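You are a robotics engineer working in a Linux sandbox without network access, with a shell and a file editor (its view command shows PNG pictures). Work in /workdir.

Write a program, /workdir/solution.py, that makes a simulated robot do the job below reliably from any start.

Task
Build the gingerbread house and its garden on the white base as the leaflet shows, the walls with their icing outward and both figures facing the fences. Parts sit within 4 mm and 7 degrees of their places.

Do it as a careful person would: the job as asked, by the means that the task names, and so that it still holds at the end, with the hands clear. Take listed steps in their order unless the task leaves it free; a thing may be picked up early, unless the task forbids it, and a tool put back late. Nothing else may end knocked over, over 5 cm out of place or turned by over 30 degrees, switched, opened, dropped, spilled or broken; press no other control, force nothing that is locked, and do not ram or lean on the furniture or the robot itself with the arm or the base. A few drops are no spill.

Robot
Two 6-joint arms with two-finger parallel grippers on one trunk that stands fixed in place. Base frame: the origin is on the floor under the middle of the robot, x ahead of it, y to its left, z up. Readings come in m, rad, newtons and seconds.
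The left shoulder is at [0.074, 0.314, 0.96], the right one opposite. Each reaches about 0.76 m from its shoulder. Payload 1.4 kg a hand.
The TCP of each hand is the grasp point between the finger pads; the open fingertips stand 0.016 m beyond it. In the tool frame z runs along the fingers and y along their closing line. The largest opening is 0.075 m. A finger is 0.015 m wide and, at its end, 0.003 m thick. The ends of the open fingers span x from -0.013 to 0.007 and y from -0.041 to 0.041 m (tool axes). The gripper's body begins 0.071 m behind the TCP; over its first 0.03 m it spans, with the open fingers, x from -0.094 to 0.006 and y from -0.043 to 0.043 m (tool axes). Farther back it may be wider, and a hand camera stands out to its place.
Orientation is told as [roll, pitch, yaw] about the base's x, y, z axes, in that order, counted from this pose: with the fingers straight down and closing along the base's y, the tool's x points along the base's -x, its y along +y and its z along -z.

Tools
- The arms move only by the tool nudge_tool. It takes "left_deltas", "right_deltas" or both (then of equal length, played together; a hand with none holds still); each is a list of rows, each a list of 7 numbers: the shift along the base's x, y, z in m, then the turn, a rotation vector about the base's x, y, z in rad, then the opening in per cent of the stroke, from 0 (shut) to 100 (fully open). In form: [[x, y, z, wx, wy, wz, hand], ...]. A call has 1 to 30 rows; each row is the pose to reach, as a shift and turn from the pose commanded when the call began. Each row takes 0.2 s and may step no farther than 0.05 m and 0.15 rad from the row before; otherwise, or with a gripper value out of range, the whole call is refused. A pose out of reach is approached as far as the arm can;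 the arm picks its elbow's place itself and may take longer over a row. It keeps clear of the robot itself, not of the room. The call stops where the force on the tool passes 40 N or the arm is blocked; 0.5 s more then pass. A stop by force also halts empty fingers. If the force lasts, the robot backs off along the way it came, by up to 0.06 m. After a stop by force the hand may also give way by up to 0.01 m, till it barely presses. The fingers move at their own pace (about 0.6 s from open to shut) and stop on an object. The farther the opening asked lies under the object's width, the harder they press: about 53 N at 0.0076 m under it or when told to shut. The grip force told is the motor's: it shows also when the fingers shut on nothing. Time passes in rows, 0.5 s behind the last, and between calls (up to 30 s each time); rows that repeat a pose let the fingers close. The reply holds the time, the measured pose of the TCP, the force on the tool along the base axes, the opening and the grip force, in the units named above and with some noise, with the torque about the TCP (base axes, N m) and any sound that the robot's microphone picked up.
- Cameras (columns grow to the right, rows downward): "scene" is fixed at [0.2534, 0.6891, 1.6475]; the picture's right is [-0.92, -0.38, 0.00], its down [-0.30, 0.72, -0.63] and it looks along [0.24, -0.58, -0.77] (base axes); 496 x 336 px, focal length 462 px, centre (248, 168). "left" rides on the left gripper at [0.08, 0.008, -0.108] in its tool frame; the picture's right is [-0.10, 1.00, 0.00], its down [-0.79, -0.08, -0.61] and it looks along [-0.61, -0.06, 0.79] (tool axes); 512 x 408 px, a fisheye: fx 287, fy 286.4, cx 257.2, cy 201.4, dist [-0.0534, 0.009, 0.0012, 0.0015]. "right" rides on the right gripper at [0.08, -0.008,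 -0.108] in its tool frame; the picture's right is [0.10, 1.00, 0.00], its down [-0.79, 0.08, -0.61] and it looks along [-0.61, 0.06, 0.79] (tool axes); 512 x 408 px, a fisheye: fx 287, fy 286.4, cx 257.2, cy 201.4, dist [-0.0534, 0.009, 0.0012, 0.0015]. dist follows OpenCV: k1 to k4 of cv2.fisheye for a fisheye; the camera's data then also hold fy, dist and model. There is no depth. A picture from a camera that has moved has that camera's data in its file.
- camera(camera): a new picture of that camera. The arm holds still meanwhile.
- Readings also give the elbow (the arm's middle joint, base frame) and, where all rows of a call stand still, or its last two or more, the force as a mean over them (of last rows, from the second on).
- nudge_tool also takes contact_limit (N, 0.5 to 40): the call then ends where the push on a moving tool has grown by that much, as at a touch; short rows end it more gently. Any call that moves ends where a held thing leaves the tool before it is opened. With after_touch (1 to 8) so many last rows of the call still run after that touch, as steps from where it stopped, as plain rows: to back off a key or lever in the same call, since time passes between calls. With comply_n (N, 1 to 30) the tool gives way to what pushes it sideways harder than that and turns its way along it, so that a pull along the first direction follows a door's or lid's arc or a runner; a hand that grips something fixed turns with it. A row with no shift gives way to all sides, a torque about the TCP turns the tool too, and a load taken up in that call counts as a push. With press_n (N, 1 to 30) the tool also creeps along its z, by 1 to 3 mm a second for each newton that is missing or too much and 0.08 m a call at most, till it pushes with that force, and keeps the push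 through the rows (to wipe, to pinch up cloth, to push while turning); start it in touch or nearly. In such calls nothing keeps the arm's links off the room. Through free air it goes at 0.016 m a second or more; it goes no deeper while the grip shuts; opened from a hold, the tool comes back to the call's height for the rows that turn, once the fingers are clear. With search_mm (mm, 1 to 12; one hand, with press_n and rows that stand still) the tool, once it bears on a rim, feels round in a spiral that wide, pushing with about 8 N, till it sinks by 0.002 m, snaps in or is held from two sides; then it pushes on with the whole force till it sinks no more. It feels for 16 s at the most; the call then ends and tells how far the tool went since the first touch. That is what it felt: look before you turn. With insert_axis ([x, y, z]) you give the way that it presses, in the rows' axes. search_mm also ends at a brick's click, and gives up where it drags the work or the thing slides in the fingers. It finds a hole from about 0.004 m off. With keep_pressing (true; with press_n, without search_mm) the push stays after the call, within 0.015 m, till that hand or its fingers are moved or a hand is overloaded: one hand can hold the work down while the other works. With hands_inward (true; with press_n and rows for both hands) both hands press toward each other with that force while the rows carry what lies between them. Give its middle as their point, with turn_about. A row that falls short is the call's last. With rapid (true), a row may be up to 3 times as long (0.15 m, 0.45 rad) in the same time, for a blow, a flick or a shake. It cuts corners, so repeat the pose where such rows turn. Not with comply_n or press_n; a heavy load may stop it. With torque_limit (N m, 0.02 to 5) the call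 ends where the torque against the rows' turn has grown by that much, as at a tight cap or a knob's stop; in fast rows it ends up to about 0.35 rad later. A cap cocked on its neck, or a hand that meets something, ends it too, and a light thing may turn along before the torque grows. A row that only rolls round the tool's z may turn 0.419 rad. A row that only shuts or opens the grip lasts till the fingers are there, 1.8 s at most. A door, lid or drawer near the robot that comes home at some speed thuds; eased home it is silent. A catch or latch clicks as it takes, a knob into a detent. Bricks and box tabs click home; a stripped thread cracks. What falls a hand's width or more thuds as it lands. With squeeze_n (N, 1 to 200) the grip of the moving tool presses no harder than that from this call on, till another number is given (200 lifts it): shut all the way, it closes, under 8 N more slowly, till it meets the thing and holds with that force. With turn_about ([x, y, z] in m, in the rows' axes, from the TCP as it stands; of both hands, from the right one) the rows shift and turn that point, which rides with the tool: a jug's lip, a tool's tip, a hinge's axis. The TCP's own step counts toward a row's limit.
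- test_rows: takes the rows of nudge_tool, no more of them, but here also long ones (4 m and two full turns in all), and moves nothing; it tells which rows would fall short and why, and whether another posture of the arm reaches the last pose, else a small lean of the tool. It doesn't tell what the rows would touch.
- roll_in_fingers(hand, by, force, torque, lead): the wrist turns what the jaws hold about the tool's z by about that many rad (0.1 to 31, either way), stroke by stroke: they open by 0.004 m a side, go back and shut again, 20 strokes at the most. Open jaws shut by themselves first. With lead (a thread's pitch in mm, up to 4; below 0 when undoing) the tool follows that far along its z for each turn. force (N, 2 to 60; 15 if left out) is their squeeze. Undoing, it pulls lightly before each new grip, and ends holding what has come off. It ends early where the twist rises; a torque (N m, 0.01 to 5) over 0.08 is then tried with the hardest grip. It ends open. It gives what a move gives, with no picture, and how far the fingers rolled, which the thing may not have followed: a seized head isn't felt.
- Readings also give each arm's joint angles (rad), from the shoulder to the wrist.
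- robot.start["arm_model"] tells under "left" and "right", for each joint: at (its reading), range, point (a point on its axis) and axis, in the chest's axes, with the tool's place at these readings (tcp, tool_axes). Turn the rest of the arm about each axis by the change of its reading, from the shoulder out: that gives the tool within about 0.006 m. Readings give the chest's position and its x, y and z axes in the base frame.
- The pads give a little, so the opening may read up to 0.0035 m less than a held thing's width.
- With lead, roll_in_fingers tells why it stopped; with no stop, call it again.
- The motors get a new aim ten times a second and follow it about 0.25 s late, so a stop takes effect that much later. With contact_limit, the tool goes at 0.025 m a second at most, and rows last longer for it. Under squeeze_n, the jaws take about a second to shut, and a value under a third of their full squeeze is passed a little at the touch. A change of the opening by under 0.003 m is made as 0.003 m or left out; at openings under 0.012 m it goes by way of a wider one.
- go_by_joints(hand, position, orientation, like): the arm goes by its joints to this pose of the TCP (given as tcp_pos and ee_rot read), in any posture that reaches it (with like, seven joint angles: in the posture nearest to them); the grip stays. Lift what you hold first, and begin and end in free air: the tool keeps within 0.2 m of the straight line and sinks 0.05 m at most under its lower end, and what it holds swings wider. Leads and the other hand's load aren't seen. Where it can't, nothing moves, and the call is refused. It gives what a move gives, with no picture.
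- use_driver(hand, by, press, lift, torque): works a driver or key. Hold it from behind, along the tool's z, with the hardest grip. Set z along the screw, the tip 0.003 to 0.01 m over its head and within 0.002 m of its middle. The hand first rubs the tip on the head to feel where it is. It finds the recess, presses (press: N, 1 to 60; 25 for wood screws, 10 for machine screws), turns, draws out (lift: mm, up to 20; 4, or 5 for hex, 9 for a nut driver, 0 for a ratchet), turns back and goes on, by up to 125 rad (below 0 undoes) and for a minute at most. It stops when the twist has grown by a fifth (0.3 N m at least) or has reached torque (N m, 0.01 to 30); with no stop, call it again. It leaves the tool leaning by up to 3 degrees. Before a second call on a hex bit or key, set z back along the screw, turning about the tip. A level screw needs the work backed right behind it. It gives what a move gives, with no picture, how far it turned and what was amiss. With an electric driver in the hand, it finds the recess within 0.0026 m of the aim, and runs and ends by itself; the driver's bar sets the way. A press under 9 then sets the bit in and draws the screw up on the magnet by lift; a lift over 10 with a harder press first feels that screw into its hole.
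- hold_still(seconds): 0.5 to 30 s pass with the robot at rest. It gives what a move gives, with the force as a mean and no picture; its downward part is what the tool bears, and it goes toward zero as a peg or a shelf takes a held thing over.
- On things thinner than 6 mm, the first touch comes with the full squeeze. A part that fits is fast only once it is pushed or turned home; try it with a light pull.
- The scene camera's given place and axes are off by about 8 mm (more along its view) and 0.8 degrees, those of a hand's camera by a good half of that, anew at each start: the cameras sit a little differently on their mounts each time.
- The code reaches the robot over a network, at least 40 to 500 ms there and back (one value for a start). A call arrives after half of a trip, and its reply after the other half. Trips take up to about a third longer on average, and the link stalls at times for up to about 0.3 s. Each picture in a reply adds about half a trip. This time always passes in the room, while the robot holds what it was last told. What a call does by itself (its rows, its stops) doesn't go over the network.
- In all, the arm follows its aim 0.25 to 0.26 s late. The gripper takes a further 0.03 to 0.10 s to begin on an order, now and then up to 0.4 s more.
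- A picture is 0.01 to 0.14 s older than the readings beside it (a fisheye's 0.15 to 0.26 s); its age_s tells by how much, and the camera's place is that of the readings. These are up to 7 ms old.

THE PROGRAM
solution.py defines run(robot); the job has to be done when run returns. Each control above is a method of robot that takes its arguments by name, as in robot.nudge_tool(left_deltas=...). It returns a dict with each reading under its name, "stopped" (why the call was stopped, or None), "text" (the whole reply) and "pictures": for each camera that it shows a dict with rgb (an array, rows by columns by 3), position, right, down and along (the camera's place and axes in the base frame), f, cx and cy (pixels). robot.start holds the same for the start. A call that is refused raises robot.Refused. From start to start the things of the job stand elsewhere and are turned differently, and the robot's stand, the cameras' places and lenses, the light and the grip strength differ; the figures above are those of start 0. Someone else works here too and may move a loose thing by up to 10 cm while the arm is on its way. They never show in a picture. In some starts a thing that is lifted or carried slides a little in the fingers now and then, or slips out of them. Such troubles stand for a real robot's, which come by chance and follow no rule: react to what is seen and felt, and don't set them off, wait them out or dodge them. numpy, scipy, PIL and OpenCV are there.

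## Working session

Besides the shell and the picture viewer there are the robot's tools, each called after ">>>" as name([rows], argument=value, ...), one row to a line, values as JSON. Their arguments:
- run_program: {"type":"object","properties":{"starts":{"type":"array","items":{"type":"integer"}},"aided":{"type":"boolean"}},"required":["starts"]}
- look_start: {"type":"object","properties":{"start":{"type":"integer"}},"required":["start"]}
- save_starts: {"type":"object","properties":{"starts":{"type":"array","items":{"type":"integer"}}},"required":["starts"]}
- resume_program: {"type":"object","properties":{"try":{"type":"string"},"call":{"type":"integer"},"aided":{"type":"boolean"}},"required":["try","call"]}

Start 0 reads:
clock: 0.0
left_tcp_pos: [0.2199, 0.5072, 0.9741]
left_ee_rot: [0.009, 0.005, 0.007]
left_wrist_force: [-0.5, 0.7, -0.4]
left_torque: [0.04, 0.0, -0.02]
left_opening: 0.075
left_grip_force: 0.0
left_joint angles: [-0.789, 0.068, 0.0, 1.778, 1.292, 1.58, -0.782]
left_elbow: [0.087, 0.3271, 1.2229]
right_tcp_pos: [0.2928, -0.4111, 0.9727]
right_ee_rot: [-0.012, 0.012, -0.009]
right_wrist_force: [0.0, -1.0, -0.2]
right_torque: [0.0, 0.0, -0.01]
right_opening: 0.075
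right_grip_force: 0.2
right_joint angles: [-0.374, 0.106, 0.0, 1.744, 1.299, 1.588, -0.365]
right_elbow: [0.1051, -0.3178, 1.2218]
chest position: [-0.0001, 0.0001, 0.9599]
chest axes: [[1.0, -0.0002, 0.0], [0.0002, 1.0, 0.0], [0.0, 0.0, 1.0]]
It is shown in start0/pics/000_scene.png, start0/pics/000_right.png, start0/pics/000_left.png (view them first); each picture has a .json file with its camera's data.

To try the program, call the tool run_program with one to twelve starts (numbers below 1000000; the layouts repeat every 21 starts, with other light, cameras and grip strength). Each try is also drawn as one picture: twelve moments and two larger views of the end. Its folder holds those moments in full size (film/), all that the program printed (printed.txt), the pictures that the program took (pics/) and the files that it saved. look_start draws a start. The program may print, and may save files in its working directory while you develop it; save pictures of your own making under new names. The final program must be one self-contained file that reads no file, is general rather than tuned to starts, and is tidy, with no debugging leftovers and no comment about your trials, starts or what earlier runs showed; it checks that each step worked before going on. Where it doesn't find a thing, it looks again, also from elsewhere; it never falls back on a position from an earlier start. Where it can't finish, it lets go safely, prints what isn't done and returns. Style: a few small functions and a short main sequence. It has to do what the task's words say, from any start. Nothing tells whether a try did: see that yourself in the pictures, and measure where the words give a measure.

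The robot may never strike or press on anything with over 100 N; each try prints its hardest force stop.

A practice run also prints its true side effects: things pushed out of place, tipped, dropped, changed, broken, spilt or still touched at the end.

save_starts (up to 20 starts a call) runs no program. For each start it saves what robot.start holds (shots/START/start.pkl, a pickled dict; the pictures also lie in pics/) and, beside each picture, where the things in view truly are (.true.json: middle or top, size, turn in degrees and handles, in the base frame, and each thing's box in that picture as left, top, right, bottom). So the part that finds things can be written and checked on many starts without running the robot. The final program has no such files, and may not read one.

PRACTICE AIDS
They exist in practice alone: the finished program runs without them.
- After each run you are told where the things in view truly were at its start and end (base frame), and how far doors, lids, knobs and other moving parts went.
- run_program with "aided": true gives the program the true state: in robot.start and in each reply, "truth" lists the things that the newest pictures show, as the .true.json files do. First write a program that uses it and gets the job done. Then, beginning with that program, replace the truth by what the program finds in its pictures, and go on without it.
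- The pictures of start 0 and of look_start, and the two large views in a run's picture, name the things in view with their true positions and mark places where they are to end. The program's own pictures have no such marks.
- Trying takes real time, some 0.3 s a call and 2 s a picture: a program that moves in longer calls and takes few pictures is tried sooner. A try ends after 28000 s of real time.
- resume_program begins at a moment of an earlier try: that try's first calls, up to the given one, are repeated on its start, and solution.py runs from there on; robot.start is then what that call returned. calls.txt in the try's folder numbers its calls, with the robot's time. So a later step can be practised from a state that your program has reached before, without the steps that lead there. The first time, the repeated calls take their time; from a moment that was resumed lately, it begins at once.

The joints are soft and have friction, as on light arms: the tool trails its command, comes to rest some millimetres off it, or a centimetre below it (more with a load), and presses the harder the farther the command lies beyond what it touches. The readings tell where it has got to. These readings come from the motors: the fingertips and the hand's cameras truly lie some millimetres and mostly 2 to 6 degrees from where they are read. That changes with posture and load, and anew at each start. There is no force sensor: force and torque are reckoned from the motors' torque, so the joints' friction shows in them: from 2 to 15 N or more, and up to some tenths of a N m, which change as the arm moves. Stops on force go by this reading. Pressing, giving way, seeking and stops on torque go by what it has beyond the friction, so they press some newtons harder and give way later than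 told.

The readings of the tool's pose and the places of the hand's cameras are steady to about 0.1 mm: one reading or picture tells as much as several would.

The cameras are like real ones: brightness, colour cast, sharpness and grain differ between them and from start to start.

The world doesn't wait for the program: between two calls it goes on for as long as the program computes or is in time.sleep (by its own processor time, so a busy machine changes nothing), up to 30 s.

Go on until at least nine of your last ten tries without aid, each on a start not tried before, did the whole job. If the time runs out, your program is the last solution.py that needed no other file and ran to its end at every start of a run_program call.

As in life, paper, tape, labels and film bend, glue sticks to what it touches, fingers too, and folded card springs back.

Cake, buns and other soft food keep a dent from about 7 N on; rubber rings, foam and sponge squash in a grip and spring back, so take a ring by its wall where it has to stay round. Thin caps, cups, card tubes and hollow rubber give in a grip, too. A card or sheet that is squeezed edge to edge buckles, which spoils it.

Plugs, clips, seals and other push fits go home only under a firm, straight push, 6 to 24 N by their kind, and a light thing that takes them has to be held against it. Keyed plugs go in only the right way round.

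```bash
cd /workdir; ls -laR . | head -50; cat start0/pics/*.json; nproc; free -g; python3 -c "import cv2, scipy, numpy; print(cv2.__version__, scipy.__version__, numpy.__version__)"; pip list 2>/dev/null
```

```text
.:
total 16
drwxr-xr-x  4 agent agent 4096 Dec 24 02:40 .
drwxr-xr-x 22 root  root  4096 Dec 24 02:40 ..
drwxr-xr-x  2 agent agent 4096 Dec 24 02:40 pics
drwxr-xr-x  3 agent agent 4096 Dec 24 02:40 start0

./pics:
total 8
drwxr-xr-x 2 agent agent 4096 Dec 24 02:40 .
drwxr-xr-x 4 agent agent 4096 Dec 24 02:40 ..

./start0:
total 12
drwxr-xr-x 3 agent agent 4096 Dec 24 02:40 .
drwxr-xr-x 4 agent agent 4096 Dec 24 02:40 ..
drwxr-xr-x 2 agent agent 4096 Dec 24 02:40 pics

./start0/pics:
total 972
drwxr-xr-x 2 agent agent   4096 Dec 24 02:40 .
drwxr-xr-x 3 agent agent   4096 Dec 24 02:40 ..
-rw-r--r-- 1 agent agent    272 Jan  1  1970 000_left.json
-rw-r--r-- 1 agent agent 335104 Jan  1  1970 000_left.png
-rw-r--r-- 1 agent agent    272 Jan  1  1970 000_right.json
-rw-r--r-- 1 agent agent 300222 Jan  1  1970 000_right.png
-rw-r--r-- 1 agent agent    198 Jan  1  1970 000_scene.json
-rw-r--r-- 1 agent agent 332729 Jan  1  1970 000_scene.png
{"position": [0.1409, 0.514, 1.0814], "right": [0.0931, 0.9956, 0.0067], "down": [0.7907, -0.078, 0.6073], "along": [0.6051, -0.0513, -0.7945], "f": 287.0, "cx": 257.2, "cy": 201.4, "fy": 286.4, "dist": [-0.0534, 0.009, 0.0012, 0.0015], "model": "fisheye", "age_s": 0.222}{"position": [0.2137, -0.4178, 1.0808], "right": [-0.0878, 0.9961, -0.0128], "down": [0.7961, 0.0779, 0.6], "along": [0.5987, 0.0426, -0.7998], "f": 287.0, "cx": 257.2, "cy": 201.4, "fy": 286.4, "dist": [-0.0534, 0.009, 0.0012, 0.0015], "model": "fisheye", "age_s": 0.224}{"position": [0.2534, 0.6891, 1.6475], "right": [-0.9244, -0.3815, 0.0], "down": [-0.2955,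 0.716, -0.6324], "along": [0.2413, -0.5846, -0.7746], "f": 461.6, "cx": 248.0, "cy": 168.0, "age_s": 0.136}2
               total        used        free      shared  buff/cache   available
Mem:               3           0           3           0           0           3
Swap:              0           0           0
4.12.0 1.16.1 2.3.5
```

View /workdir/start0/pics/000_scene.png

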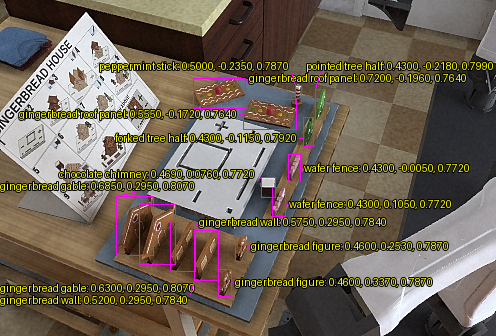

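View /workdir/start0/pics/000_right.png

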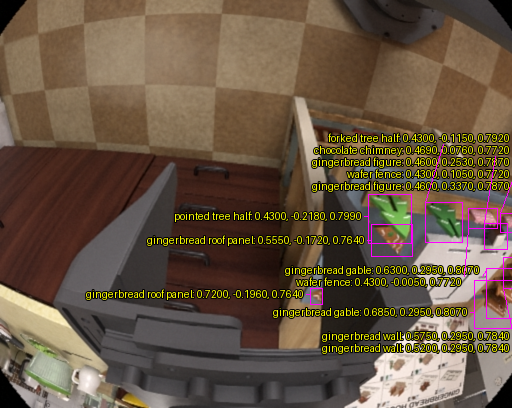

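View /workdir/start0/pics/000_left.png

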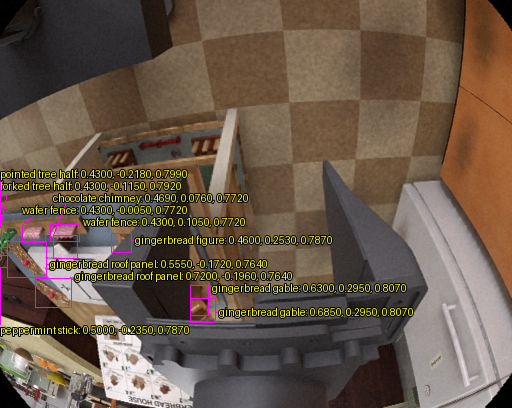

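>>> save_starts(starts=[0,1,2,3,4,5,6,7,8,9,10,11,12,13,14,15,16,17,18,19])

```text
shots/0: start.pkl, pics/000_scene.true.json, pics/000_right.true.json, pics/000_left.true.json
shots/1: start.pkl, pics/000_scene.true.json, pics/000_right.true.json, pics/000_left.true.json
shots/2: start.pkl, pics/000_scene.true.json, pics/000_right.true.json, pics/000_left.true.json
shots/3: start.pkl, pics/000_scene.true.json, pics/000_right.true.json, pics/000_left.true.json
shots/4: start.pkl, pics/000_scene.true.json, pics/000_right.true.json, pics/000_left.true.json
shots/5: start.pkl, pics/000_scene.true.json, pics/000_right.true.json, pics/000_left.true.json
shots/6: start.pkl, pics/000_scene.true.json, pics/000_right.true.json, pics/000_left.true.json
shots/7: start.pkl, pics/000_scene.true.json, pics/000_right.true.json, pics/000_left.true.json
shots/8: start.pkl, pics/000_scene.true.json, pics/000_right.true.json, pics/000_left.true.json
shots/9: start.pkl, pics/000_scene.true.json, pics/000_right.true.json, pics/000_left.true.json
shots/10: start.pkl, pics/000_scene.true.json, pics/000_right.true.json, pics/000_left.true.json
shots/11: start.pkl, pics/000_scene.true.json, pics/000_right.true.json, pics/000_left.true.json
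shots/12: start.pkl, pics/000_scene.true.json, pics/000_right.true.json, pics/000_left.true.json
shots/13: start.pkl, pics/000_scene.true.json, pics/000_right.true.json, pics/000_left.true.json
shots/14: start.pkl, pics/000_scene.true.json, pics/000_right.true.json, pics/000_left.true.json
shots/15: start.pkl, pics/000_scene.true.json, pics/000_right.true.json, pics/000_left.true.json
shots/16: start.pkl, pics/000_scene.true.json, pics/000_right.true.json, pics/000_left.true.json
shots/17: start.pkl, pics/000_scene.true.json, pics/000_right.true.json, pics/000_left.true.json
shots/18: start.pkl, pics/000_scene.true.json, pics/000_right.true.json, pics/000_left.true.json
shots/19: start.pkl, pics/000_scene.true.json, pics/000_right.true.json, pics/000_left.true.json
```

>>> look_start(start=1)

```text
clock: 0.0
left_tcp_pos: [0.3128, 0.1182, 0.9762]
left_ee_rot: [-0.019, -0.006, -0.002]
left_wrist_force: [-0.3, 0.3, -0.4]
left_torque: [-0.02, 0.0, 0.03]
left_opening: 0.0752
left_grip_force: 0.1
left_joint angles: [0.543, 0.278, 0.0, 1.522, 1.326, 1.557, 0.543]
left_elbow: [0.139, 0.252, 1.2142]
right_tcp_pos: [0.3459, -0.196, 0.9757]
right_ee_rot: [-0.005, -0.014, 0.0]
right_wrist_force: [0.2, 0.5, 0.0]
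right_torque: [-0.01, -0.03, 0.02]
right_opening: 0.0752
right_grip_force: 0.1
right_joint angles: [0.311, 0.272, 0.0, 1.531, 1.328, 1.58, 0.309]
right_elbow: [0.1459, -0.272, 1.2137]
chest position: [-0.0001, -0.0002, 0.9601]
chest axes: [[1.0, -0.0002, 0.0], [0.0002, 1.0, 0.0], [0.0, 0.0, 1.0]]
pictures: runs/002_start1/pics/000_scene.png, runs/002_start1/pics/000_right.png, runs/002_start1/pics/000_left.png
```

```bash
cd /workdir; ls -R shots/0 runs; cat shots/0/pics/000_scene.true.json; echo; python3 -c "
import pickle
d=pickle.load(open('shots/0/start.pkl','rb'))
for k,v in d.items():
    if k=='pictures':
        for c,p in v.items(): print(c,{a:(b if a!='rgb' else b.shape) for a,b in p.items()})
    else: print(k,v)
"
```

```text
runs:
002_start1

runs/002_start1:
pics

runs/002_start1/pics:
000_left.json
000_left.png
000_right.json
000_right.png
000_scene.json
000_scene.png

shots/0:
pics
start.pkl

shots/0/pics:
000_left.json
000_left.png
000_left.true.json
000_right.json
000_right.png
000_right.true.json
000_scene.json
000_scene.png
000_scene.true.json
{"time_s": 0.0, "things": [{"name": "gingerbread gable", "centre": [0.685, 0.295, 0.807], "size": [0.143, 0.007, 0.11], "yaw": -90.0, "tilt": 0, "foot_top_z": [0.752, 0.862], "box": [116, 196, 153, 255]}, {"name": "gingerbread wall", "centre": [0.575, 0.295, 0.784], "size": [0.091, 0.007, 0.064], "yaw": -90.0, "tilt": 0, "foot_top_z": [0.752, 0.816], "box": [170, 221, 195, 271]}, {"name": "gingerbread roof panel", "centre": [0.555, -0.172, 0.764], "size": [0.076, 0.13, 0.024], "yaw": 96.0, "tilt": 0, "foot_top_z": [0.752, 0.776], "box": [243, 99, 296, 129]}, {"name": "gingerbread figure", "centre": [0.46, 0.337, 0.787], "size": [0.05, 0.007, 0.07], "yaw": -90.0, "tilt": 0, "foot_top_z": [0.752, 0.822], "box":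 [218, 269, 231, 296]}, {"name": "wafer fence", "centre": [0.43, 0.105, 0.772], "size": [0.066, 0.007, 0.04], "yaw": -90.0, "tilt": 0, "foot_top_z": [0.752, 0.792], "box": [272, 187, 285, 216]}, {"name": "gingerbread gable", "centre": [0.63, 0.295, 0.807], "size": [0.143, 0.007, 0.11], "yaw": -90.0, "tilt": 0, "foot_top_z": [0.752, 0.862], "box": [139, 204, 175, 264]}, {"name": "gingerbread wall", "centre": [0.52, 0.295, 0.784], "size": [0.091, 0.007, 0.064], "yaw": -90.0, "tilt": 0, "foot_top_z": [0.752, 0.816], "box": [194, 230, 218, 280]}, {"name": "gingerbread roof panel", "centre": [0.72, -0.196, 0.764], "size": [0.076, 0.13, 0.024], "yaw": -44.0, "tilt": 0, "foot_top_z": [0.752, 0.776], "box": [193, 78, 245, 108]}, {"name": "gingerbread figure", "centre": [0.46, 0.253, 0.787], "size": [0.05, 0.007, 0.07], "yaw": -90.0, "tilt": 0, "foot_top_z": [0.752, 0.822], "box": [235, 235, 247, 261]}, {"name": "wafer fence", "centre": [0.43, -0.005, 0.772], "size": [0.066, 0.007, 0.04], "yaw": -90.0, "tilt": 0, "foot_top_z": [0.752, 0.792], "box": [288, 154, 300, 181]}, {"name": "chocolate chimney", "centre": [0.469, 0.076, 0.772], "size": [0.03, 0.026, 0.04], "yaw": 18.0, "tilt": 0, "foot_top_z": [0.752, 0.792], "box": [261, 177, 275, 197]}, {"name": "forked tree half", "centre": [0.43, -0.115, 0.792], "size": [0.066, 0.007, 0.08], "yaw": -90.0, "tilt": 0, "foot_top_z": [0.752, 0.832], "box": [303, 117, 313, 146]}, {"name": "pointed tree half", "centre": [0.43, -0.218, 0.799], "size": [0.066, 0.007, 0.094], "yaw": -90.0, "tilt": 0, "foot_top_z": [0.752, 0.846], "box": [315, 89, 325, 119]}, {"name": "peppermint stick", "centre": [0.5, -0.235, 0.787], "size": [0.012, 0.012, 0.07], "yaw": -90.0, "tilt": 0, "foot_top_z": [0.752, 0.822], "box": [295, 85, 301, 103]}]}
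stopped None
text clock: 0.0
left_tcp_pos: [0.2199, 0.5072, 0.9741]
left_ee_rot: [0.009, 0.005, 0.007]
left_wrist_force: [-0.5, 0.7, -0.4]
left_torque: [0.04, 0.0, -0.02]
left_opening: 0.075
left_grip_force: 0.0
left_joint angles: [-0.789, 0.068, 0.0, 1.778, 1.292, 1.58, -0.782]
left_elbow: [0.087, 0.3271, 1.2229]
right_tcp_pos: [0.2928, -0.4111, 0.9727]
right_ee_rot: [-0.012, 0.012, -0.009]
right_wrist_force: [0.0, -1.0, -0.2]
right_torque: [0.0, 0.0, -0.01]
right_opening: 0.075
right_grip_force: 0.2
right_joint angles: [-0.374, 0.106, 0.0, 1.744, 1.299, 1.588, -0.365]
right_elbow: [0.1051, -0.3178, 1.2218]
chest position: [-0.0001, 0.0001, 0.9599]
chest axes: [[1.0, -0.0002, 0.0], [0.0002, 1.0, 0.0], [0.0, 0.0, 1.0]]
clock 0.0
left_tcp_pos [0.2199, 0.5072, 0.9741]
left_ee_rot [0.009, 0.005, 0.007]
left_wrist_force [-0.5, 0.7, -0.4]
left_torque [0.04, 0.0, -0.02]
left_opening 0.075
left_grip_force 0.0
left_joint angles [-0.789, 0.068, 0.0, 1.778, 1.292, 1.58, -0.782]
left_elbow [0.087, 0.3271, 1.2229]
right_tcp_pos [0.2928, -0.4111, 0.9727]
right_ee_rot [-0.012, 0.012, -0.009]
right_wrist_force [0.0, -1.0, -0.2]
right_torque [0.0, 0.0, -0.01]
right_opening 0.075
right_grip_force 0.2
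right_joint angles [-0.374, 0.106, 0.0, 1.744, 1.299, 1.588, -0.365]
right_elbow [0.1051, -0.3178, 1.2218]
chest position [-0.0001, 0.0001, 0.9599]
chest axes [[1.0, -0.0002, 0.0], [0.0002, 1.0, 0.0], [0.0, 0.0, 1.0]]
scene {'position': array([0.2534, 0.6891, 1.6475]), 'right': array([-0.9244, -0.3815,  0.    ]), 'down': array([-0.2955,  0.716 , -0.6324]), 'along': array([ 0.2413, -0.5846, -0.7746]), 'f': 461.6, 'cx': 248.0, 'cy': 168.0, 'age_s': 0.136, 'rgb': (336, 496, 3)}
right {'position': array([ 0.2137, -0.4178,  1.0808]), 'right': array([-0.0878,  0.9961, -0.0128]), 'down': array([0.7961, 0.0779, 0.6   ]), 'along': array([ 0.5987,  0.0426, -0.7998]), 'f': 287.0, 'cx': 257.2, 'cy': 201.4, 'fy': 286.4, 'dist': array([-0.0534,  0.009 ,  0.0012,  0.0015]), 'model': 'fisheye', 'age_s': 0.224, 'rgb': (408, 512, 3)}
left {'position': array([0.1409, 0.514 , 1.0814]), 'right': array([0.0931, 0.9956, 0.0067]), 'down': array([ 0.7907, -0.078 ,  0.6073]), 'along': array([ 0.6051, -0.0513, -0.7945]), 'f': 287.0, 'cx': 257.2, 'cy': 201.4, 'fy': 286.4, 'dist': array([-0.0534,  0.009 ,  0.0012,  0.0015]), 'model': 'fisheye', 'age_s': 0.222, 'rgb': (408, 512, 3)}
arm_model {'left': {'at': [-0.78924, 0.06859, 0.0, 1.77884, 1.29137, 1.58005, -0.78261], 'range': [[-2.58309, 3.01942], [-1.53589, 2.05949], [0.0, 0.0], [0.03491, 3.05433], [-1.53589, 1.53589], [0.03491, 3.10669], [-2.05949, 2.05949]], 'point': [[0.06, 0.3, -0.0409], [0.0741, 0.3142, 0.0], [0.0741, 0.3142, 0.0], [0.0868, 0.327, 0.2634], [0.2644, 0.5059, 0.2542], [0.2923, 0.5341, 0.1803], [0.2643, 0.5064, 0.1449]], 'axis': [[0.0, 0.0, -1.0], [-0.7099, 0.7044, 0.0], [0.0, 0.0, 0.0], [-0.7099, 0.7044, 0.0], [-0.7099, 0.7044, 0.0], [0.7043, 0.7099, 0.0028], [0.0046, -0.0084, 1.0]], 'slides': [False, False, False, False, False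, False, False], 'tcp': [0.2198, 0.5072, 0.0141], 'tool_axes': [[-1.0, -0.0068, 0.0045], [-0.0068, 0.9999, 0.0085], [-0.0046, 0.0084, -1.0]]}, 'right': {'at': [-0.37315, 0.10716, 0.0, 1.74289, 1.29852, 1.58738, -0.36547], 'range': [[-2.58309, 3.01942], [-1.53589, 2.05949], [0.0, 0.0], [0.03491, 3.05433], [-1.53589, 1.53589], [0.03491, 3.10669], [-2.05949, 2.05949]], 'point': [[0.06, -0.3, -0.0409], [0.0786, -0.3073, 0.0], [0.0786, -0.3073, 0.0], [0.1049, -0.3176, 0.2625], [0.3396, -0.4095, 0.2526], [0.3759, -0.4237, 0.1783], [0.3387, -0.4098, 0.1433]], 'axis': [[0.0, 0.0, 1.0], [0.3646, 0.9312, 0.0], [0.0, 0.0, 0.0], [0.3646, 0.9312, 0.0], [0.3646, 0.9312, 0.0], [-0.9311, 0.3646, 0.0072], [-0.0128, -0.0129, -0.9998]], 'slides': [False, False, False, False, False, False, False], 'tcp': [0.293, -0.4111, 0.0129], 'tool_axes': [[-0.9999, 0.0077, 0.0127], [0.0075, 0.9999, -0.013], [-0.0128, -0.0129, -0.9998]]}}
```

```bash
cd /workdir; mkdir -p tmp; python3 -c "
import cv2
im=cv2.imread('shots/0/pics/000_scene.png')
cv2.imwrite('tmp/s0.png',cv2.resize(im,None,fx=3,fy=3,interpolation=cv2.INTER_CUBIC))
import numpy as np
ims=[cv2.imread(f'shots/{i}/pics/000_scene.png') for i in range(20)]
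print([i.shape for i in ims])
cv2.imwrite('tmp/all.png',np.vstack([np.hstack(ims[r*4:r*4+4]) for r in range(5)]))
"
```

```text
[(336, 496, 3), (336, 496, 3), (336, 496, 3), (336, 496, 3), (336, 496, 3), (336, 496, 3), (336, 496, 3), (336, 496, 3), (336, 496, 3), (336, 496, 3), (336, 496, 3), (336, 496, 3), (336, 496, 3), (336, 496, 3), (336, 496, 3), (336, 496, 3), (336, 496, 3), (336, 496, 3), (336, 496, 3), (336, 496, 3)]
```

View /workdir/tmp/s0.png

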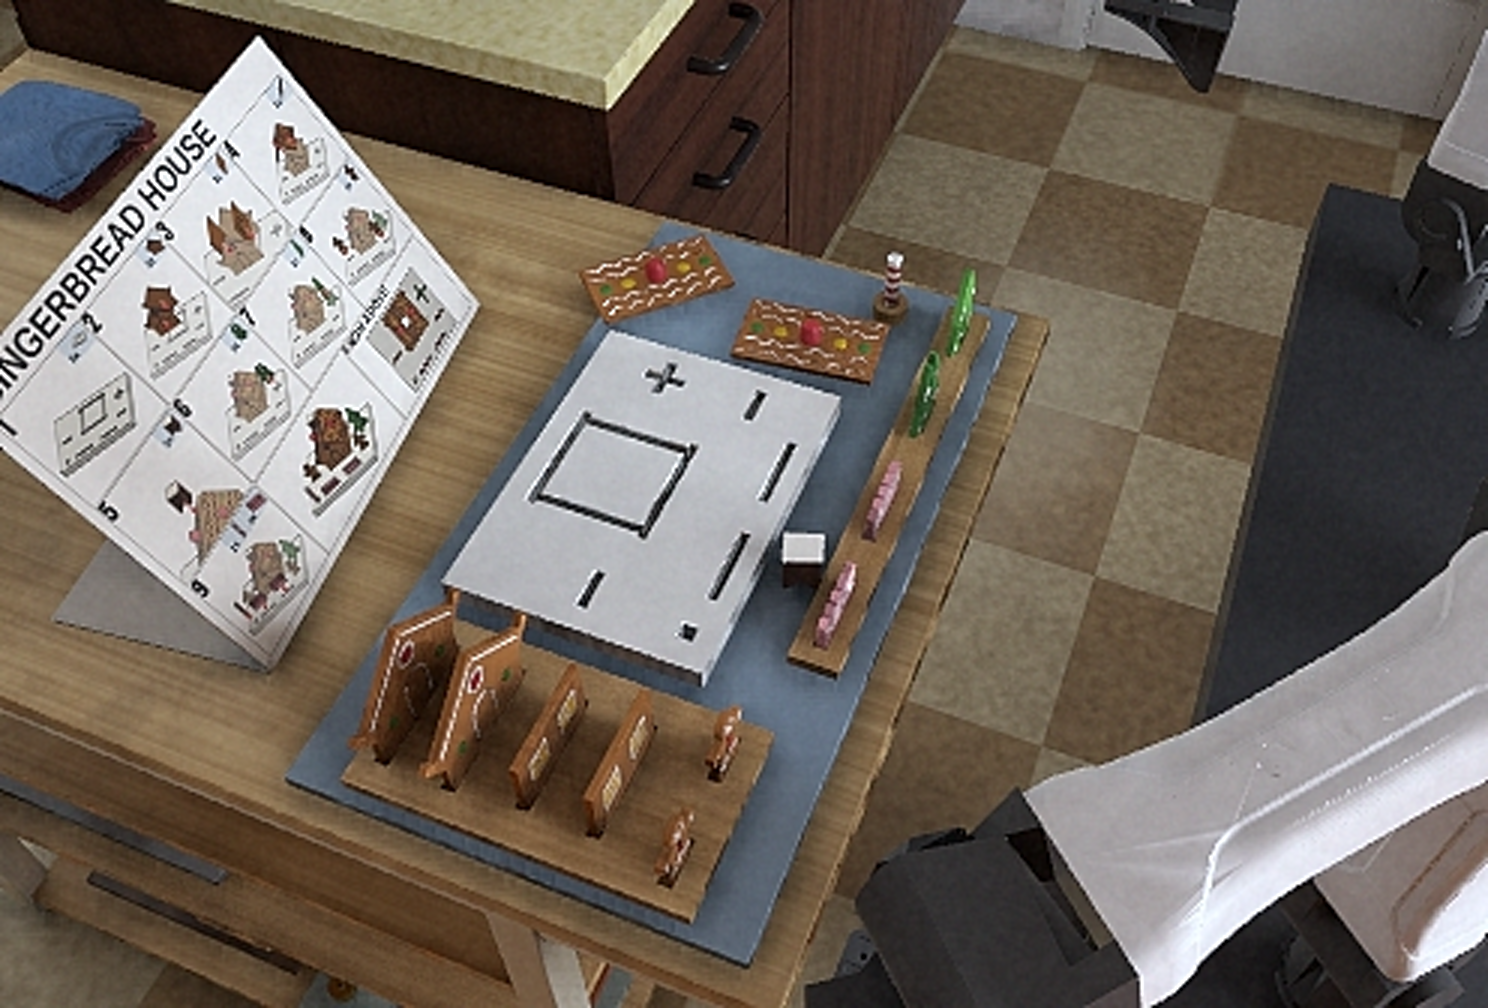

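View /workdir/tmp/all.png

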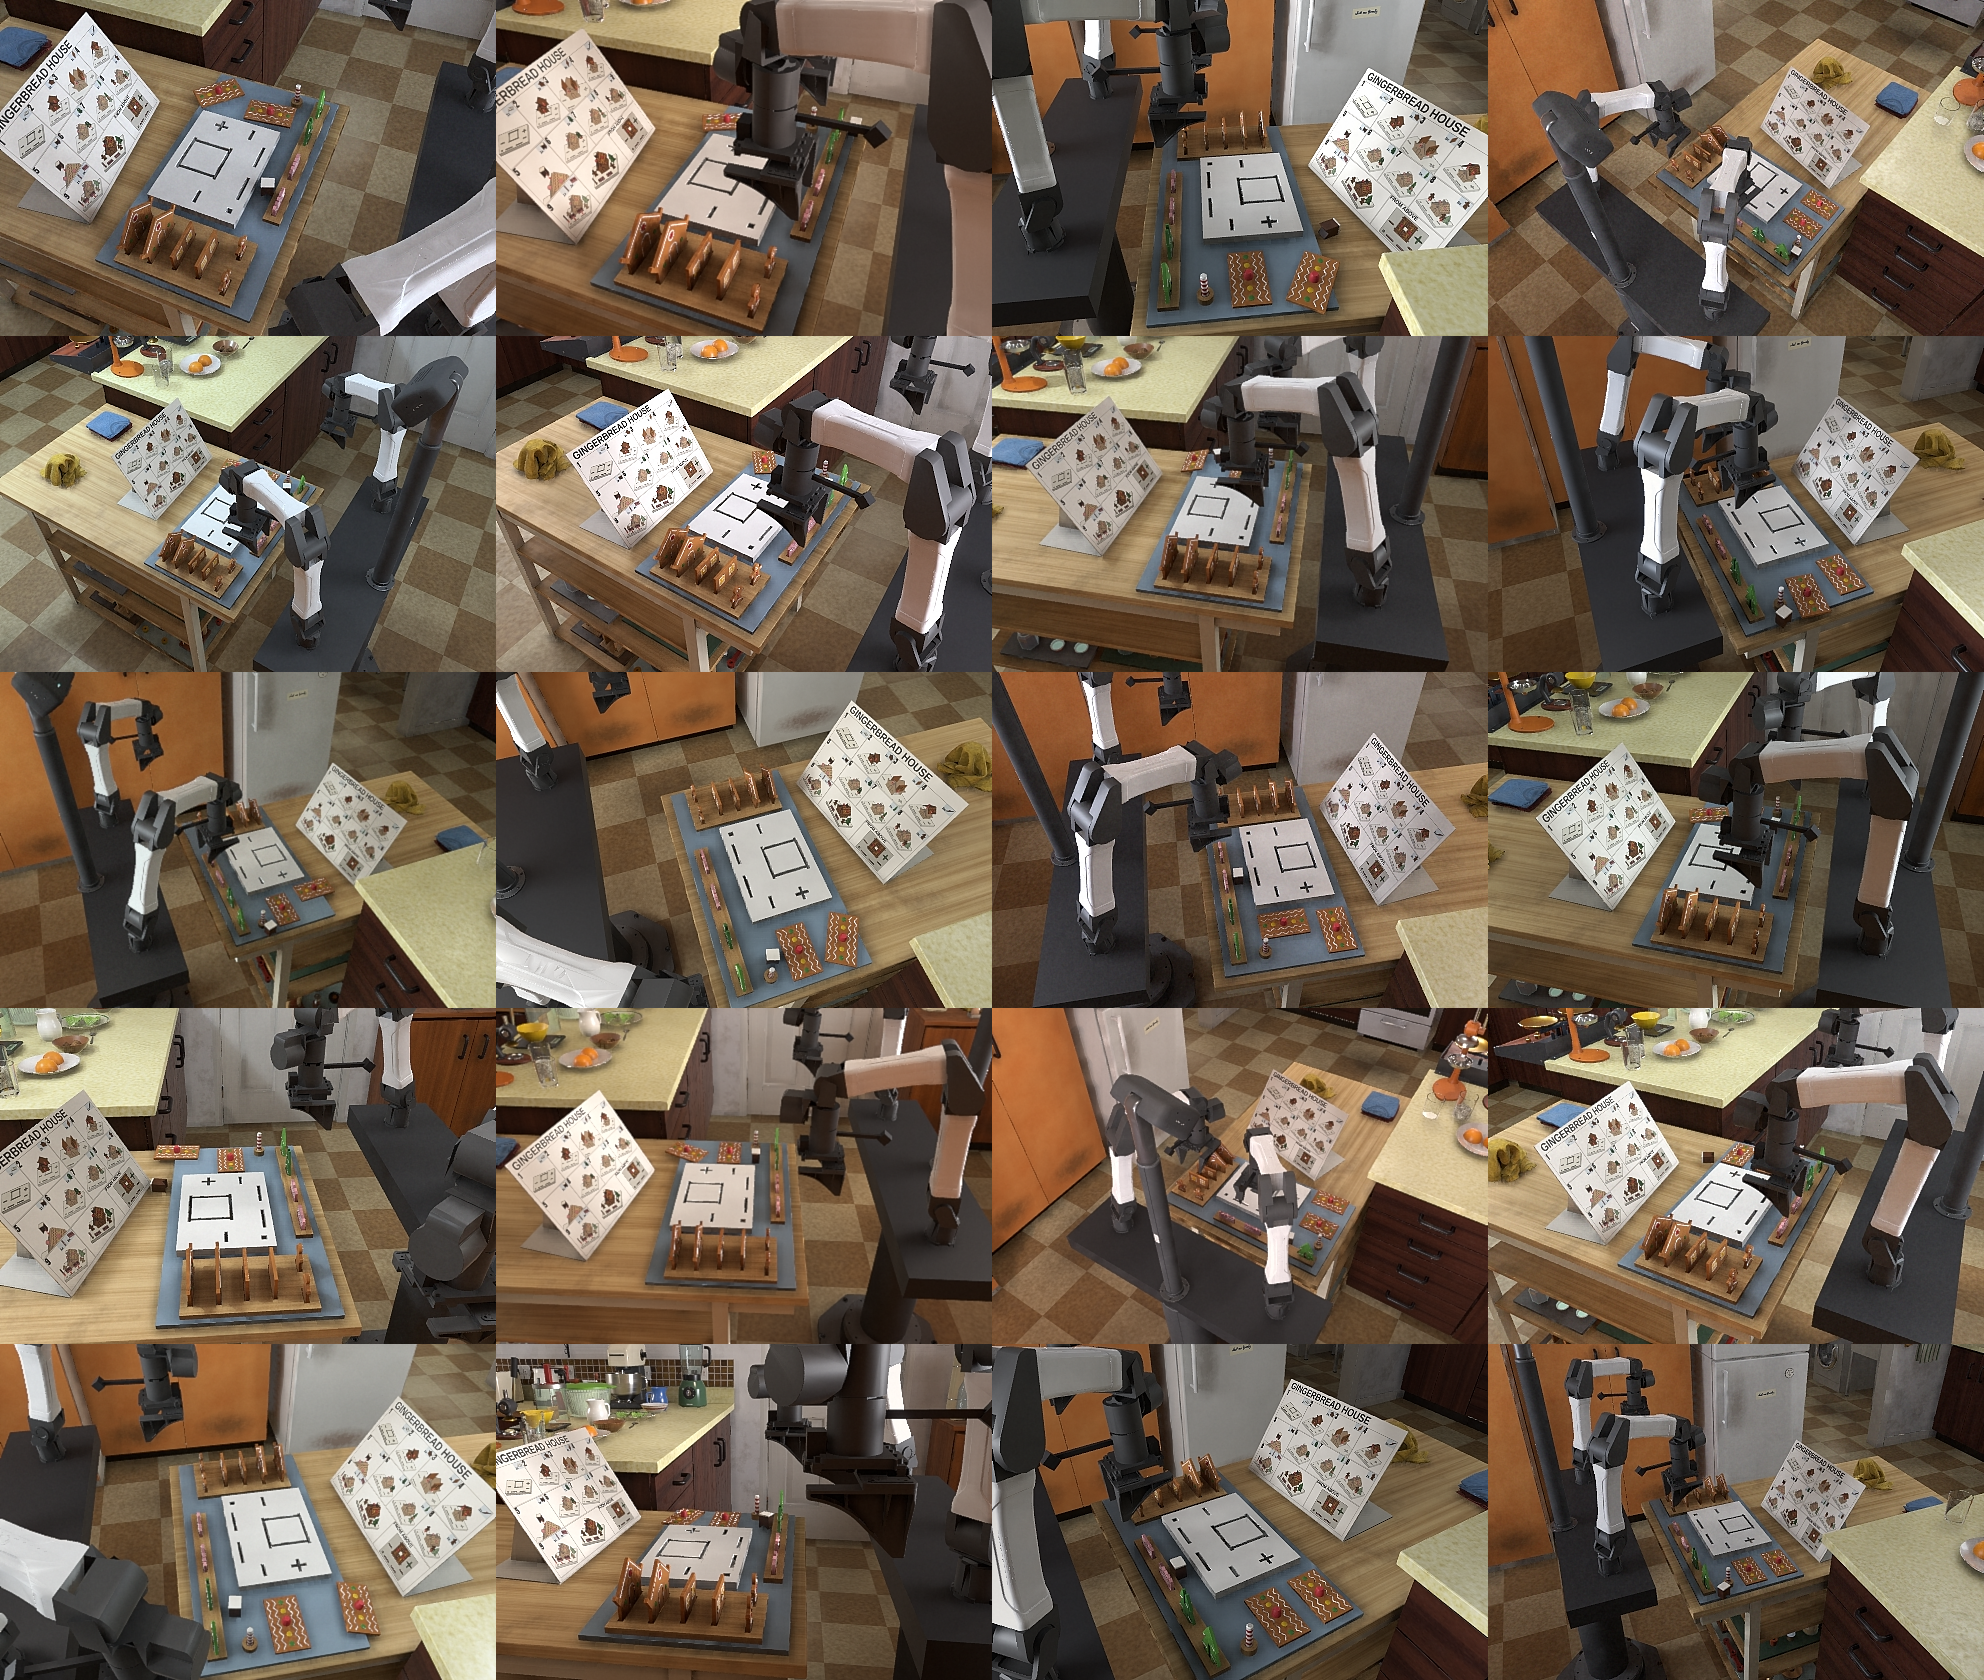

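```bash
cd /workdir; python3 -c "
import json,pickle
for i in range(20):
    T={}
    for c in ['scene','left','right']:
        for t in json.load(open(f'shots/{i}/pics/000_{c}.true.json'))['things']:
            T[(t['name'],tuple(t['centre']))]=t
    d=pickle.load(open(f'shots/{i}/start.pkl','rb'))
    print('---',i,d['left_tcp_pos'],d['right_tcp_pos'],d['chest position'],d['pictures']['scene']['position'],d['pictures']['scene']['f'],d['pictures']['left']['f'],d['pictures']['right']['f'])
    for k in sorted(T):
        t=T[k]; print('  ',t['name'],t['centre'],t['size'],t['yaw'],t['tilt'], {a:b for a,b in t.items() if a not in ('name','centre','size','yaw','tilt','foot_top_z','box')})
" > tmp/truth.txt; head -120 tmp/truth.txt; grep -e --- tmp/truth.txt
```

```text
--- 0 [0.2199, 0.5072, 0.9741] [0.2928, -0.4111, 0.9727] [-0.0001, 0.0001, 0.9599] [0.2534 0.6891 1.6475] 461.6 287.0 287.0
   chocolate chimney [0.469, 0.076, 0.772] [0.03, 0.026, 0.04] 18.0 0 {}
   forked tree half [0.43, -0.115, 0.792] [0.066, 0.007, 0.08] -90.0 0 {}
   gingerbread figure [0.46, 0.253, 0.787] [0.05, 0.007, 0.07] -90.0 0 {}
   gingerbread figure [0.46, 0.337, 0.787] [0.05, 0.007, 0.07] -90.0 0 {}
   gingerbread gable [0.63, 0.295, 0.807] [0.143, 0.007, 0.11] -90.0 0 {}
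   gingerbread gable [0.685, 0.295, 0.807] [0.143, 0.007, 0.11] -90.0 0 {}
   gingerbread roof panel [0.555, -0.172, 0.764] [0.076, 0.13, 0.024] 96.0 0 {}
   gingerbread roof panel [0.72, -0.196, 0.764] [0.076, 0.13, 0.024] -44.0 0 {}
   gingerbread wall [0.52, 0.295, 0.784] [0.091, 0.007, 0.064] -90.0 0 {}
   gingerbread wall [0.575, 0.295, 0.784] [0.091, 0.007, 0.064] -90.0 0 {}
   peppermint stick [0.5, -0.235, 0.787] [0.012, 0.012, 0.07] -90.0 0 {}
   pointed tree half [0.43, -0.218, 0.799] [0.066, 0.007, 0.094] -90.0 0 {}
   wafer fence [0.43, -0.005, 0.772] [0.066, 0.007, 0.04] -90.0 0 {}
   wafer fence [0.43, 0.105, 0.772] [0.066, 0.007, 0.04] -90.0 0 {}
--- 1 [0.3128, 0.1182, 0.9762] [0.3459, -0.196, 0.9757] [-0.0001, -0.0002, 0.9601] [0.2291 0.6039 1.4008] 445.0 287.0 287.0
   chocolate chimney [0.295, -0.412, 0.772] [0.03, 0.026, 0.04] -88.0 0 {}
   forked tree half [0.33, -0.265, 0.792] [0.066, 0.007, 0.08] -90.0 0 {}
   gingerbread figure [0.36, 0.103, 0.787] [0.05, 0.007, 0.07] -90.0 0 {}
   gingerbread figure [0.36, 0.187, 0.787] [0.05, 0.007, 0.07] -90.0 0 {}
   gingerbread gable [0.53, 0.145, 0.807] [0.143, 0.007, 0.11] -90.0 0 {}
   gingerbread gable [0.585, 0.145, 0.807] [0.143, 0.007, 0.11] -90.0 0 {}
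   gingerbread roof panel [0.487, -0.348, 0.764] [0.076, 0.13, 0.024] 0.0 0 {}
   gingerbread roof panel [0.621, -0.34, 0.764] [0.076, 0.13, 0.024] 116.0 0 {}
   gingerbread wall [0.42, 0.145, 0.784] [0.091, 0.007, 0.064] -90.0 0 {}
   gingerbread wall [0.475, 0.145, 0.784] [0.091, 0.007, 0.064] -90.0 0 {}
   grooved house base [0.51, -0.1, 0.763] [0.3, 0.22, 0.022] -90.0 0 {}
   pastry board [0.47, -0.1, 0.754] [0.66, 0.36, 0.028] -90.0 0 {}
   peppermint stick [0.4, -0.385, 0.787] [0.012, 0.012, 0.07] -90.0 0 {}
   pointed tree half [0.33, -0.368, 0.799] [0.066, 0.007, 0.094] -90.0 0 {}
   wafer fence [0.33, -0.155, 0.772] [0.066, 0.007, 0.04] -90.0 0 {}
   wafer fence [0.33, -0.045, 0.772] [0.066, 0.007, 0.04] -90.0 0 {}
--- 2 [0.3075, 0.1289, 0.9756] [0.2841, -0.1748, 1.0096] [0.0001, -0.0001, 0.96] [ 0.3835 -0.8527  1.4116] 400.0 287.0 287.0
   chocolate chimney [0.635, -0.233, 0.755] [0.03, 0.026, 0.04] 18.0 90 {}
   forked tree half [0.28, -0.265, 0.792] [0.066, 0.007, 0.08] -90.0 0 {}
   gingerbread figure [0.31, 0.103, 0.787] [0.05, 0.007, 0.07] -90.0 0 {}
   gingerbread figure [0.31, 0.187, 0.787] [0.05, 0.007, 0.07] -90.0 0 {}
   gingerbread gable [0.48, 0.145, 0.807] [0.143, 0.007, 0.11] -90.0 0 {}
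   gingerbread gable [0.535, 0.145, 0.807] [0.143, 0.007, 0.11] -90.0 0 {}
   gingerbread roof panel [0.437, -0.348, 0.764] [0.076, 0.13, 0.024] 0.0 0 {}
   gingerbread roof panel [0.566, -0.368, 0.764] [0.076, 0.13, 0.024] 151.0 0 {}
   gingerbread wall [0.37, 0.145, 0.784] [0.091, 0.007, 0.064] -90.0 0 {}
   gingerbread wall [0.425, 0.145, 0.784] [0.091, 0.007, 0.064] -90.0 0 {}
   grooved house base [0.46, -0.1, 0.763] [0.3, 0.22, 0.022] -90.0 0 {}
   pastry board [0.42, -0.1, 0.754] [0.66, 0.36, 0.028] -90.0 0 {}
   peppermint stick [0.35, -0.385, 0.787] [0.012, 0.012, 0.07] -90.0 0 {}
   pointed tree half [0.28, -0.368, 0.799] [0.066, 0.007, 0.094] -90.0 0 {}
   wafer fence [0.28, -0.155, 0.772] [0.066, 0.007, 0.04] -90.0 0 {}
   wafer fence [0.28, -0.045, 0.772] [0.066, 0.007, 0.04] -90.0 0 {}
--- 3 [0.3398, 0.2006, 0.9759] [0.3064, -0.1325, 0.9756] [0.0, 0.0001, 0.9598] [-0.2933 -0.6974  2.2393] 461.6 287.0 287.0
   chocolate chimney [0.416, -0.354, 0.772] [0.03, 0.026, 0.04] -84.0 0 {}
   forked tree half [0.38, -0.215, 0.792] [0.066, 0.007, 0.08] -90.0 0 {}
   gingerbread figure [0.41, 0.153, 0.787] [0.05, 0.007, 0.07] -90.0 0 {}
   gingerbread figure [0.41, 0.237, 0.787] [0.05, 0.007, 0.07] -90.0 0 {}
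   gingerbread gable [0.58, 0.195, 0.807] [0.143, 0.007, 0.11] -90.0 0 {}
   gingerbread gable [0.635, 0.195, 0.807] [0.143, 0.007, 0.11] -90.0 0 {}
   gingerbread roof panel [0.537, -0.298, 0.764] [0.076, 0.13, 0.024] 0.0 0 {}
   gingerbread roof panel [0.647, -0.298, 0.764] [0.076, 0.13, 0.024] 0.0 0 {}
   gingerbread wall [0.47, 0.195, 0.784] [0.091, 0.007, 0.064] -90.0 0 {}
   gingerbread wall [0.525, 0.195, 0.784] [0.091, 0.007, 0.064] -90.0 0 {}
   grooved house base [0.56, -0.05, 0.763] [0.3, 0.22, 0.022] -90.0 0 {}
   pastry board [0.52, -0.05, 0.754] [0.66, 0.36, 0.028] -90.0 0 {}
   peppermint stick [0.45, -0.335, 0.787] [0.012, 0.012, 0.07] -90.0 0 {}
   pointed tree half [0.38, -0.318, 0.799] [0.066, 0.007, 0.094] -90.0 0 {}
   wafer fence [0.38, -0.105, 0.772] [0.066, 0.007, 0.04] -90.0 0 {}
   wafer fence [0.38, 0.005, 0.772] [0.066, 0.007, 0.04] -90.0 0 {}
--- 4 [0.2848, 0.1745, 1.0275] [0.2725, -0.4533, 0.9732] [0.0001, 0.0001, 0.9599] [-0.12    0.9322  2.0727] 461.6 287.0 287.0
   chocolate chimney [0.431, -0.288, 0.772] [0.03, 0.026, 0.04] -154.0 0 {}
   forked tree half [0.38, -0.215, 0.792] [0.066, 0.007, 0.08] -90.0 0 {}
   gingerbread figure [0.41, 0.153, 0.787] [0.05, 0.007, 0.07] -90.0 0 {}
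   gingerbread figure [0.41, 0.237, 0.787] [0.05, 0.007, 0.07] -90.0 0 {}
   gingerbread gable [0.58, 0.195, 0.807] [0.143, 0.007, 0.11] -90.0 0 {}
   gingerbread gable [0.635, 0.195, 0.807] [0.143, 0.007, 0.11] -90.0 0 {}
   gingerbread roof panel [0.537, -0.298, 0.764] [0.076, 0.13, 0.024] 0.0 0 {}
   gingerbread roof panel [0.676, -0.31, 0.764] [0.076, 0.13, 0.024] 100.0 0 {}
   gingerbread wall [0.47, 0.195, 0.784] [0.091, 0.007, 0.064] -90.0 0 {}
   gingerbread wall [0.525, 0.195, 0.784] [0.091, 0.007, 0.064] -90.0 0 {}
   grooved house base [0.56, -0.05, 0.763] [0.3, 0.22, 0.022] -90.0 0 {}
   pastry board [0.52, -0.05, 0.754] [0.66, 0.36, 0.028] -90.0 0 {}
   peppermint stick [0.45, -0.335, 0.787] [0.012, 0.012, 0.07] -90.0 0 {}
   pointed tree half [0.38, -0.318, 0.799] [0.066, 0.007, 0.094] -90.0 0 {}
   wafer fence [0.38, -0.105, 0.772] [0.066, 0.007, 0.04] -90.0 0 {}
   wafer fence [0.38, 0.005, 0.772] [0.066, 0.007, 0.04] -90.0 0 {}
--- 5 [0.3186, 0.2333, 1.0302] [0.2845, -0.4343, 1.0125] [-0.0, 0.0, 0.9601] [0.0651 0.8613 1.6474] 461.6 287.0 287.0
   chocolate chimney [0.467, -0.233, 0.772] [0.03, 0.026, 0.04] 101.0 0 {}
   forked tree half [0.43, -0.165, 0.792] [0.066, 0.007, 0.08] -90.0 0 {}
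   gingerbread figure [0.46, 0.203, 0.787] [0.05, 0.007, 0.07] -90.0 0 {}
   gingerbread figure [0.46, 0.287, 0.787] [0.05, 0.007, 0.07] -90.0 0 {}
   gingerbread gable [0.63, 0.245, 0.807] [0.143, 0.007, 0.11] -90.0 0 {}
   gingerbread gable [0.685, 0.245, 0.807] [0.143, 0.007, 0.11] -90.0 0 {}
   gingerbread roof panel [0.587, -0.248, 0.764] [0.076, 0.13, 0.024] 0.0 0 {}
   gingerbread roof panel [0.708, -0.263, 0.764] [0.076, 0.13, 0.024] 36.0 0 {}
   gingerbread wall [0.52, 0.245, 0.784] [0.091, 0.007, 0.064] -90.0 0 {}
   gingerbread wall [0.575, 0.245, 0.784] [0.091, 0.007, 0.064] -90.0 0 {}
   pastry board [0.57, 0.0, 0.754] [0.66, 0.36, 0.028] -90.0 0 {}
   peppermint stick [0.5, -0.285, 0.787] [0.012, 0.012, 0.07] -90.0 0 {}
   pointed tree half [0.43, -0.268, 0.799] [0.066, 0.007, 0.094] -90.0 0 {}
   wafer fence [0.43, -0.055, 0.772] [0.066, 0.007, 0.04] -90.0 0 {}
   wafer fence [0.43, 0.055, 0.772] [0.066, 0.007, 0.04] -90.0 0 {}
--- 6 [0.3116, 0.1204, 0.9762] [0.2585, -0.0947, 1.0006] [-0.0, -0.0001, 0.9601] [0.1974 0.988  1.5882] 461.6 287.0 287.0
   chocolate chimney [0.531, -0.337, 0.772] [0.03, 0.026, 0.04] 118.0 0 {}
   forked tree half [0.28, -0.215, 0.792] [0.066, 0.007, 0.08] -90.0 0 {}
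   gingerbread figure [0.31, 0.153, 0.787] [0.05, 0.007, 0.07] -90.0 0 {}
   gingerbread figure [0.31, 0.237, 0.787] [0.05, 0.007, 0.07] -90.0 0 {}
   gingerbread gable [0.48, 0.195, 0.807] [0.143, 0.007, 0.11] -90.0 0 {}
   gingerbread gable [0.535, 0.195, 0.807] [0.143, 0.007, 0.11] -90.0 0 {}
   gingerbread roof panel [0.437, -0.298, 0.764] [0.076, 0.13, 0.024] 0.0 0 {}
   gingerbread roof panel [0.613, -0.324, 0.761] [0.076, 0.13, 0.024] -176.0 13 {}
   gingerbread wall [0.37, 0.195, 0.784] [0.091, 0.007, 0.064] -90.0 0 {}
   gingerbread wall [0.425, 0.195, 0.784] [0.091, 0.007, 0.064] -90.0 0 {}
   grooved house base [0.46, -0.05, 0.763] [0.3, 0.22, 0.022] -90.0 0 {}
   pastry board [0.42, -0.05, 0.754] [0.66, 0.36, 0.028] -90.0 0 {}
   peppermint stick [0.35, -0.335, 0.787] [0.012, 0.012, 0.07] -90.0 0 {}
   pointed tree half [0.28, -0.318, 0.799] [0.066, 0.007, 0.094] -90.0 0 {}
   wafer fence [0.28, -0.105, 0.772] [0.066, 0.007, 0.04] -90.0 0 {}
   wafer fence [0.28, 0.005, 0.772] [0.066, 0.007, 0.04] -90.0 0 {}
--- 7 [0.3111, 0.1299, 0.9769] [0.3025, -0.138, 0.9753] [-0.0001, 0.0001, 0.9602] [-0.0322 -0.9787  1.6508] 461.6 287.0 287.0
   chocolate chimney [0.337, -0.379, 0.772] [0.03, 0.026, 0.04] -158.0 0 {}
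   forked tree half [0.28, -0.215, 0.792] [0.066, 0.007, 0.08] -90.0 0 {}
   gingerbread figure [0.31, 0.153, 0.787] [0.05, 0.007, 0.07] -90.0 0 {}
--- 0 [0.2199, 0.5072, 0.9741] [0.2928, -0.4111, 0.9727] [-0.0001, 0.0001, 0.9599] [0.2534 0.6891 1.6475] 461.6 287.0 287.0
--- 1 [0.3128, 0.1182, 0.9762] [0.3459, -0.196, 0.9757] [-0.0001, -0.0002, 0.9601] [0.2291 0.6039 1.4008] 445.0 287.0 287.0
--- 2 [0.3075, 0.1289, 0.9756] [0.2841, -0.1748, 1.0096] [0.0001, -0.0001, 0.96] [ 0.3835 -0.8527  1.4116] 400.0 287.0 287.0
--- 3 [0.3398, 0.2006, 0.9759] [0.3064, -0.1325, 0.9756] [0.0, 0.0001, 0.9598] [-0.2933 -0.6974  2.2393] 461.6 287.0 287.0
--- 4 [0.2848, 0.1745, 1.0275] [0.2725, -0.4533, 0.9732] [0.0001, 0.0001, 0.9599] [-0.12    0.9322  2.0727] 461.6 287.0 287.0
--- 5 [0.3186, 0.2333, 1.0302] [0.2845, -0.4343, 1.0125] [-0.0, 0.0, 0.9601] [0.0651 0.8613 1.6474] 461.6 287.0 287.0
--- 6 [0.3116, 0.1204, 0.9762] [0.2585, -0.0947, 1.0006] [-0.0, -0.0001, 0.9601] [0.1974 0.988  1.5882] 461.6 287.0 287.0
--- 7 [0.3111, 0.1299, 0.9769] [0.3025, -0.138, 0.9753] [-0.0001, 0.0001, 0.9602] [-0.0322 -0.9787  1.6508] 461.6 287.0 287.0
--- 8 [0.234, 0.4937, 0.9723] [0.3154, -0.1072, 0.976] [0.0002, 0.0001, 0.9597] [ 0.0361 -1.1698  1.967 ] 461.6 287.0 287.0
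--- 9 [0.268, 0.4534, 0.9734] [0.256, -0.4735, 1.0236] [0.0002, -0.0001, 0.9599] [ 0.367  -0.5754  1.7202] 387.3 287.0 287.0
--- 10 [0.2525, 0.4723, 0.9738] [0.314, -0.112, 0.9755] [-0.0001, -0.0001, 0.9601] [ 0.3189 -0.893   1.8113] 461.6 287.0 287.0
--- 11 [0.304, 0.2554, 0.9746] [0.2692, -0.0684, 1.0234] [0.0001, -0.0001, 0.9599] [0.1864 1.0056 1.621 ] 461.6 287.0 287.0
--- 12 [0.2551, 0.4743, 0.9735] [0.3127, -0.1138, 0.9761] [-0.0001, 0.0, 0.96] [0.5719 0.8617 1.4602] 461.6 287.0 287.0
--- 13 [0.3087, 0.2479, 0.9744] [0.2941, -0.4118, 0.9719] [-0.0001, 0.0, 0.9601] [0.4893 1.1226 1.5975] 461.6 287.0 287.0
--- 14 [0.2907, 0.1639, 1.023] [0.2644, -0.0765, 0.998] [-0.0002, 0.0, 0.9601] [-0.5654 -0.5695  2.1196] 461.6 287.0 287.0
--- 15 [0.2673, 0.2904, 0.9737] [0.3095, -0.3744, 0.9715] [0.0001, -0.0001, 0.9599] [0.0324 1.0402 1.5567] 461.6 287.0 287.0
--- 16 [0.3301, 0.2162, 0.975] [0.2853, -0.4311, 0.9735] [0.0001, -0.0001, 0.96] [ 0.4133 -0.675   1.5741] 414.5 287.0 287.0
--- 17 [0.2359, 0.491, 1.0281] [0.3168, -0.1009, 0.976] [0.0001, -0.0001, 0.9599] [0.3412 0.968  1.2067] 461.6 287.0 287.0
--- 18 [0.2518, 0.4758, 0.9727] [0.2654, -0.0747, 0.975] [0.0002, 0.0, 0.9599] [ 0.1488 -0.7076  1.4105] 406.8 287.0 287.0
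--- 19 [0.2705, 0.4505, 1.0124] [0.2959, -0.1546, 0.9747] [-0.0001, -0.0, 0.96] [-0.0115 -1.4307  1.738 ] 461.6 287.0 287.0
```

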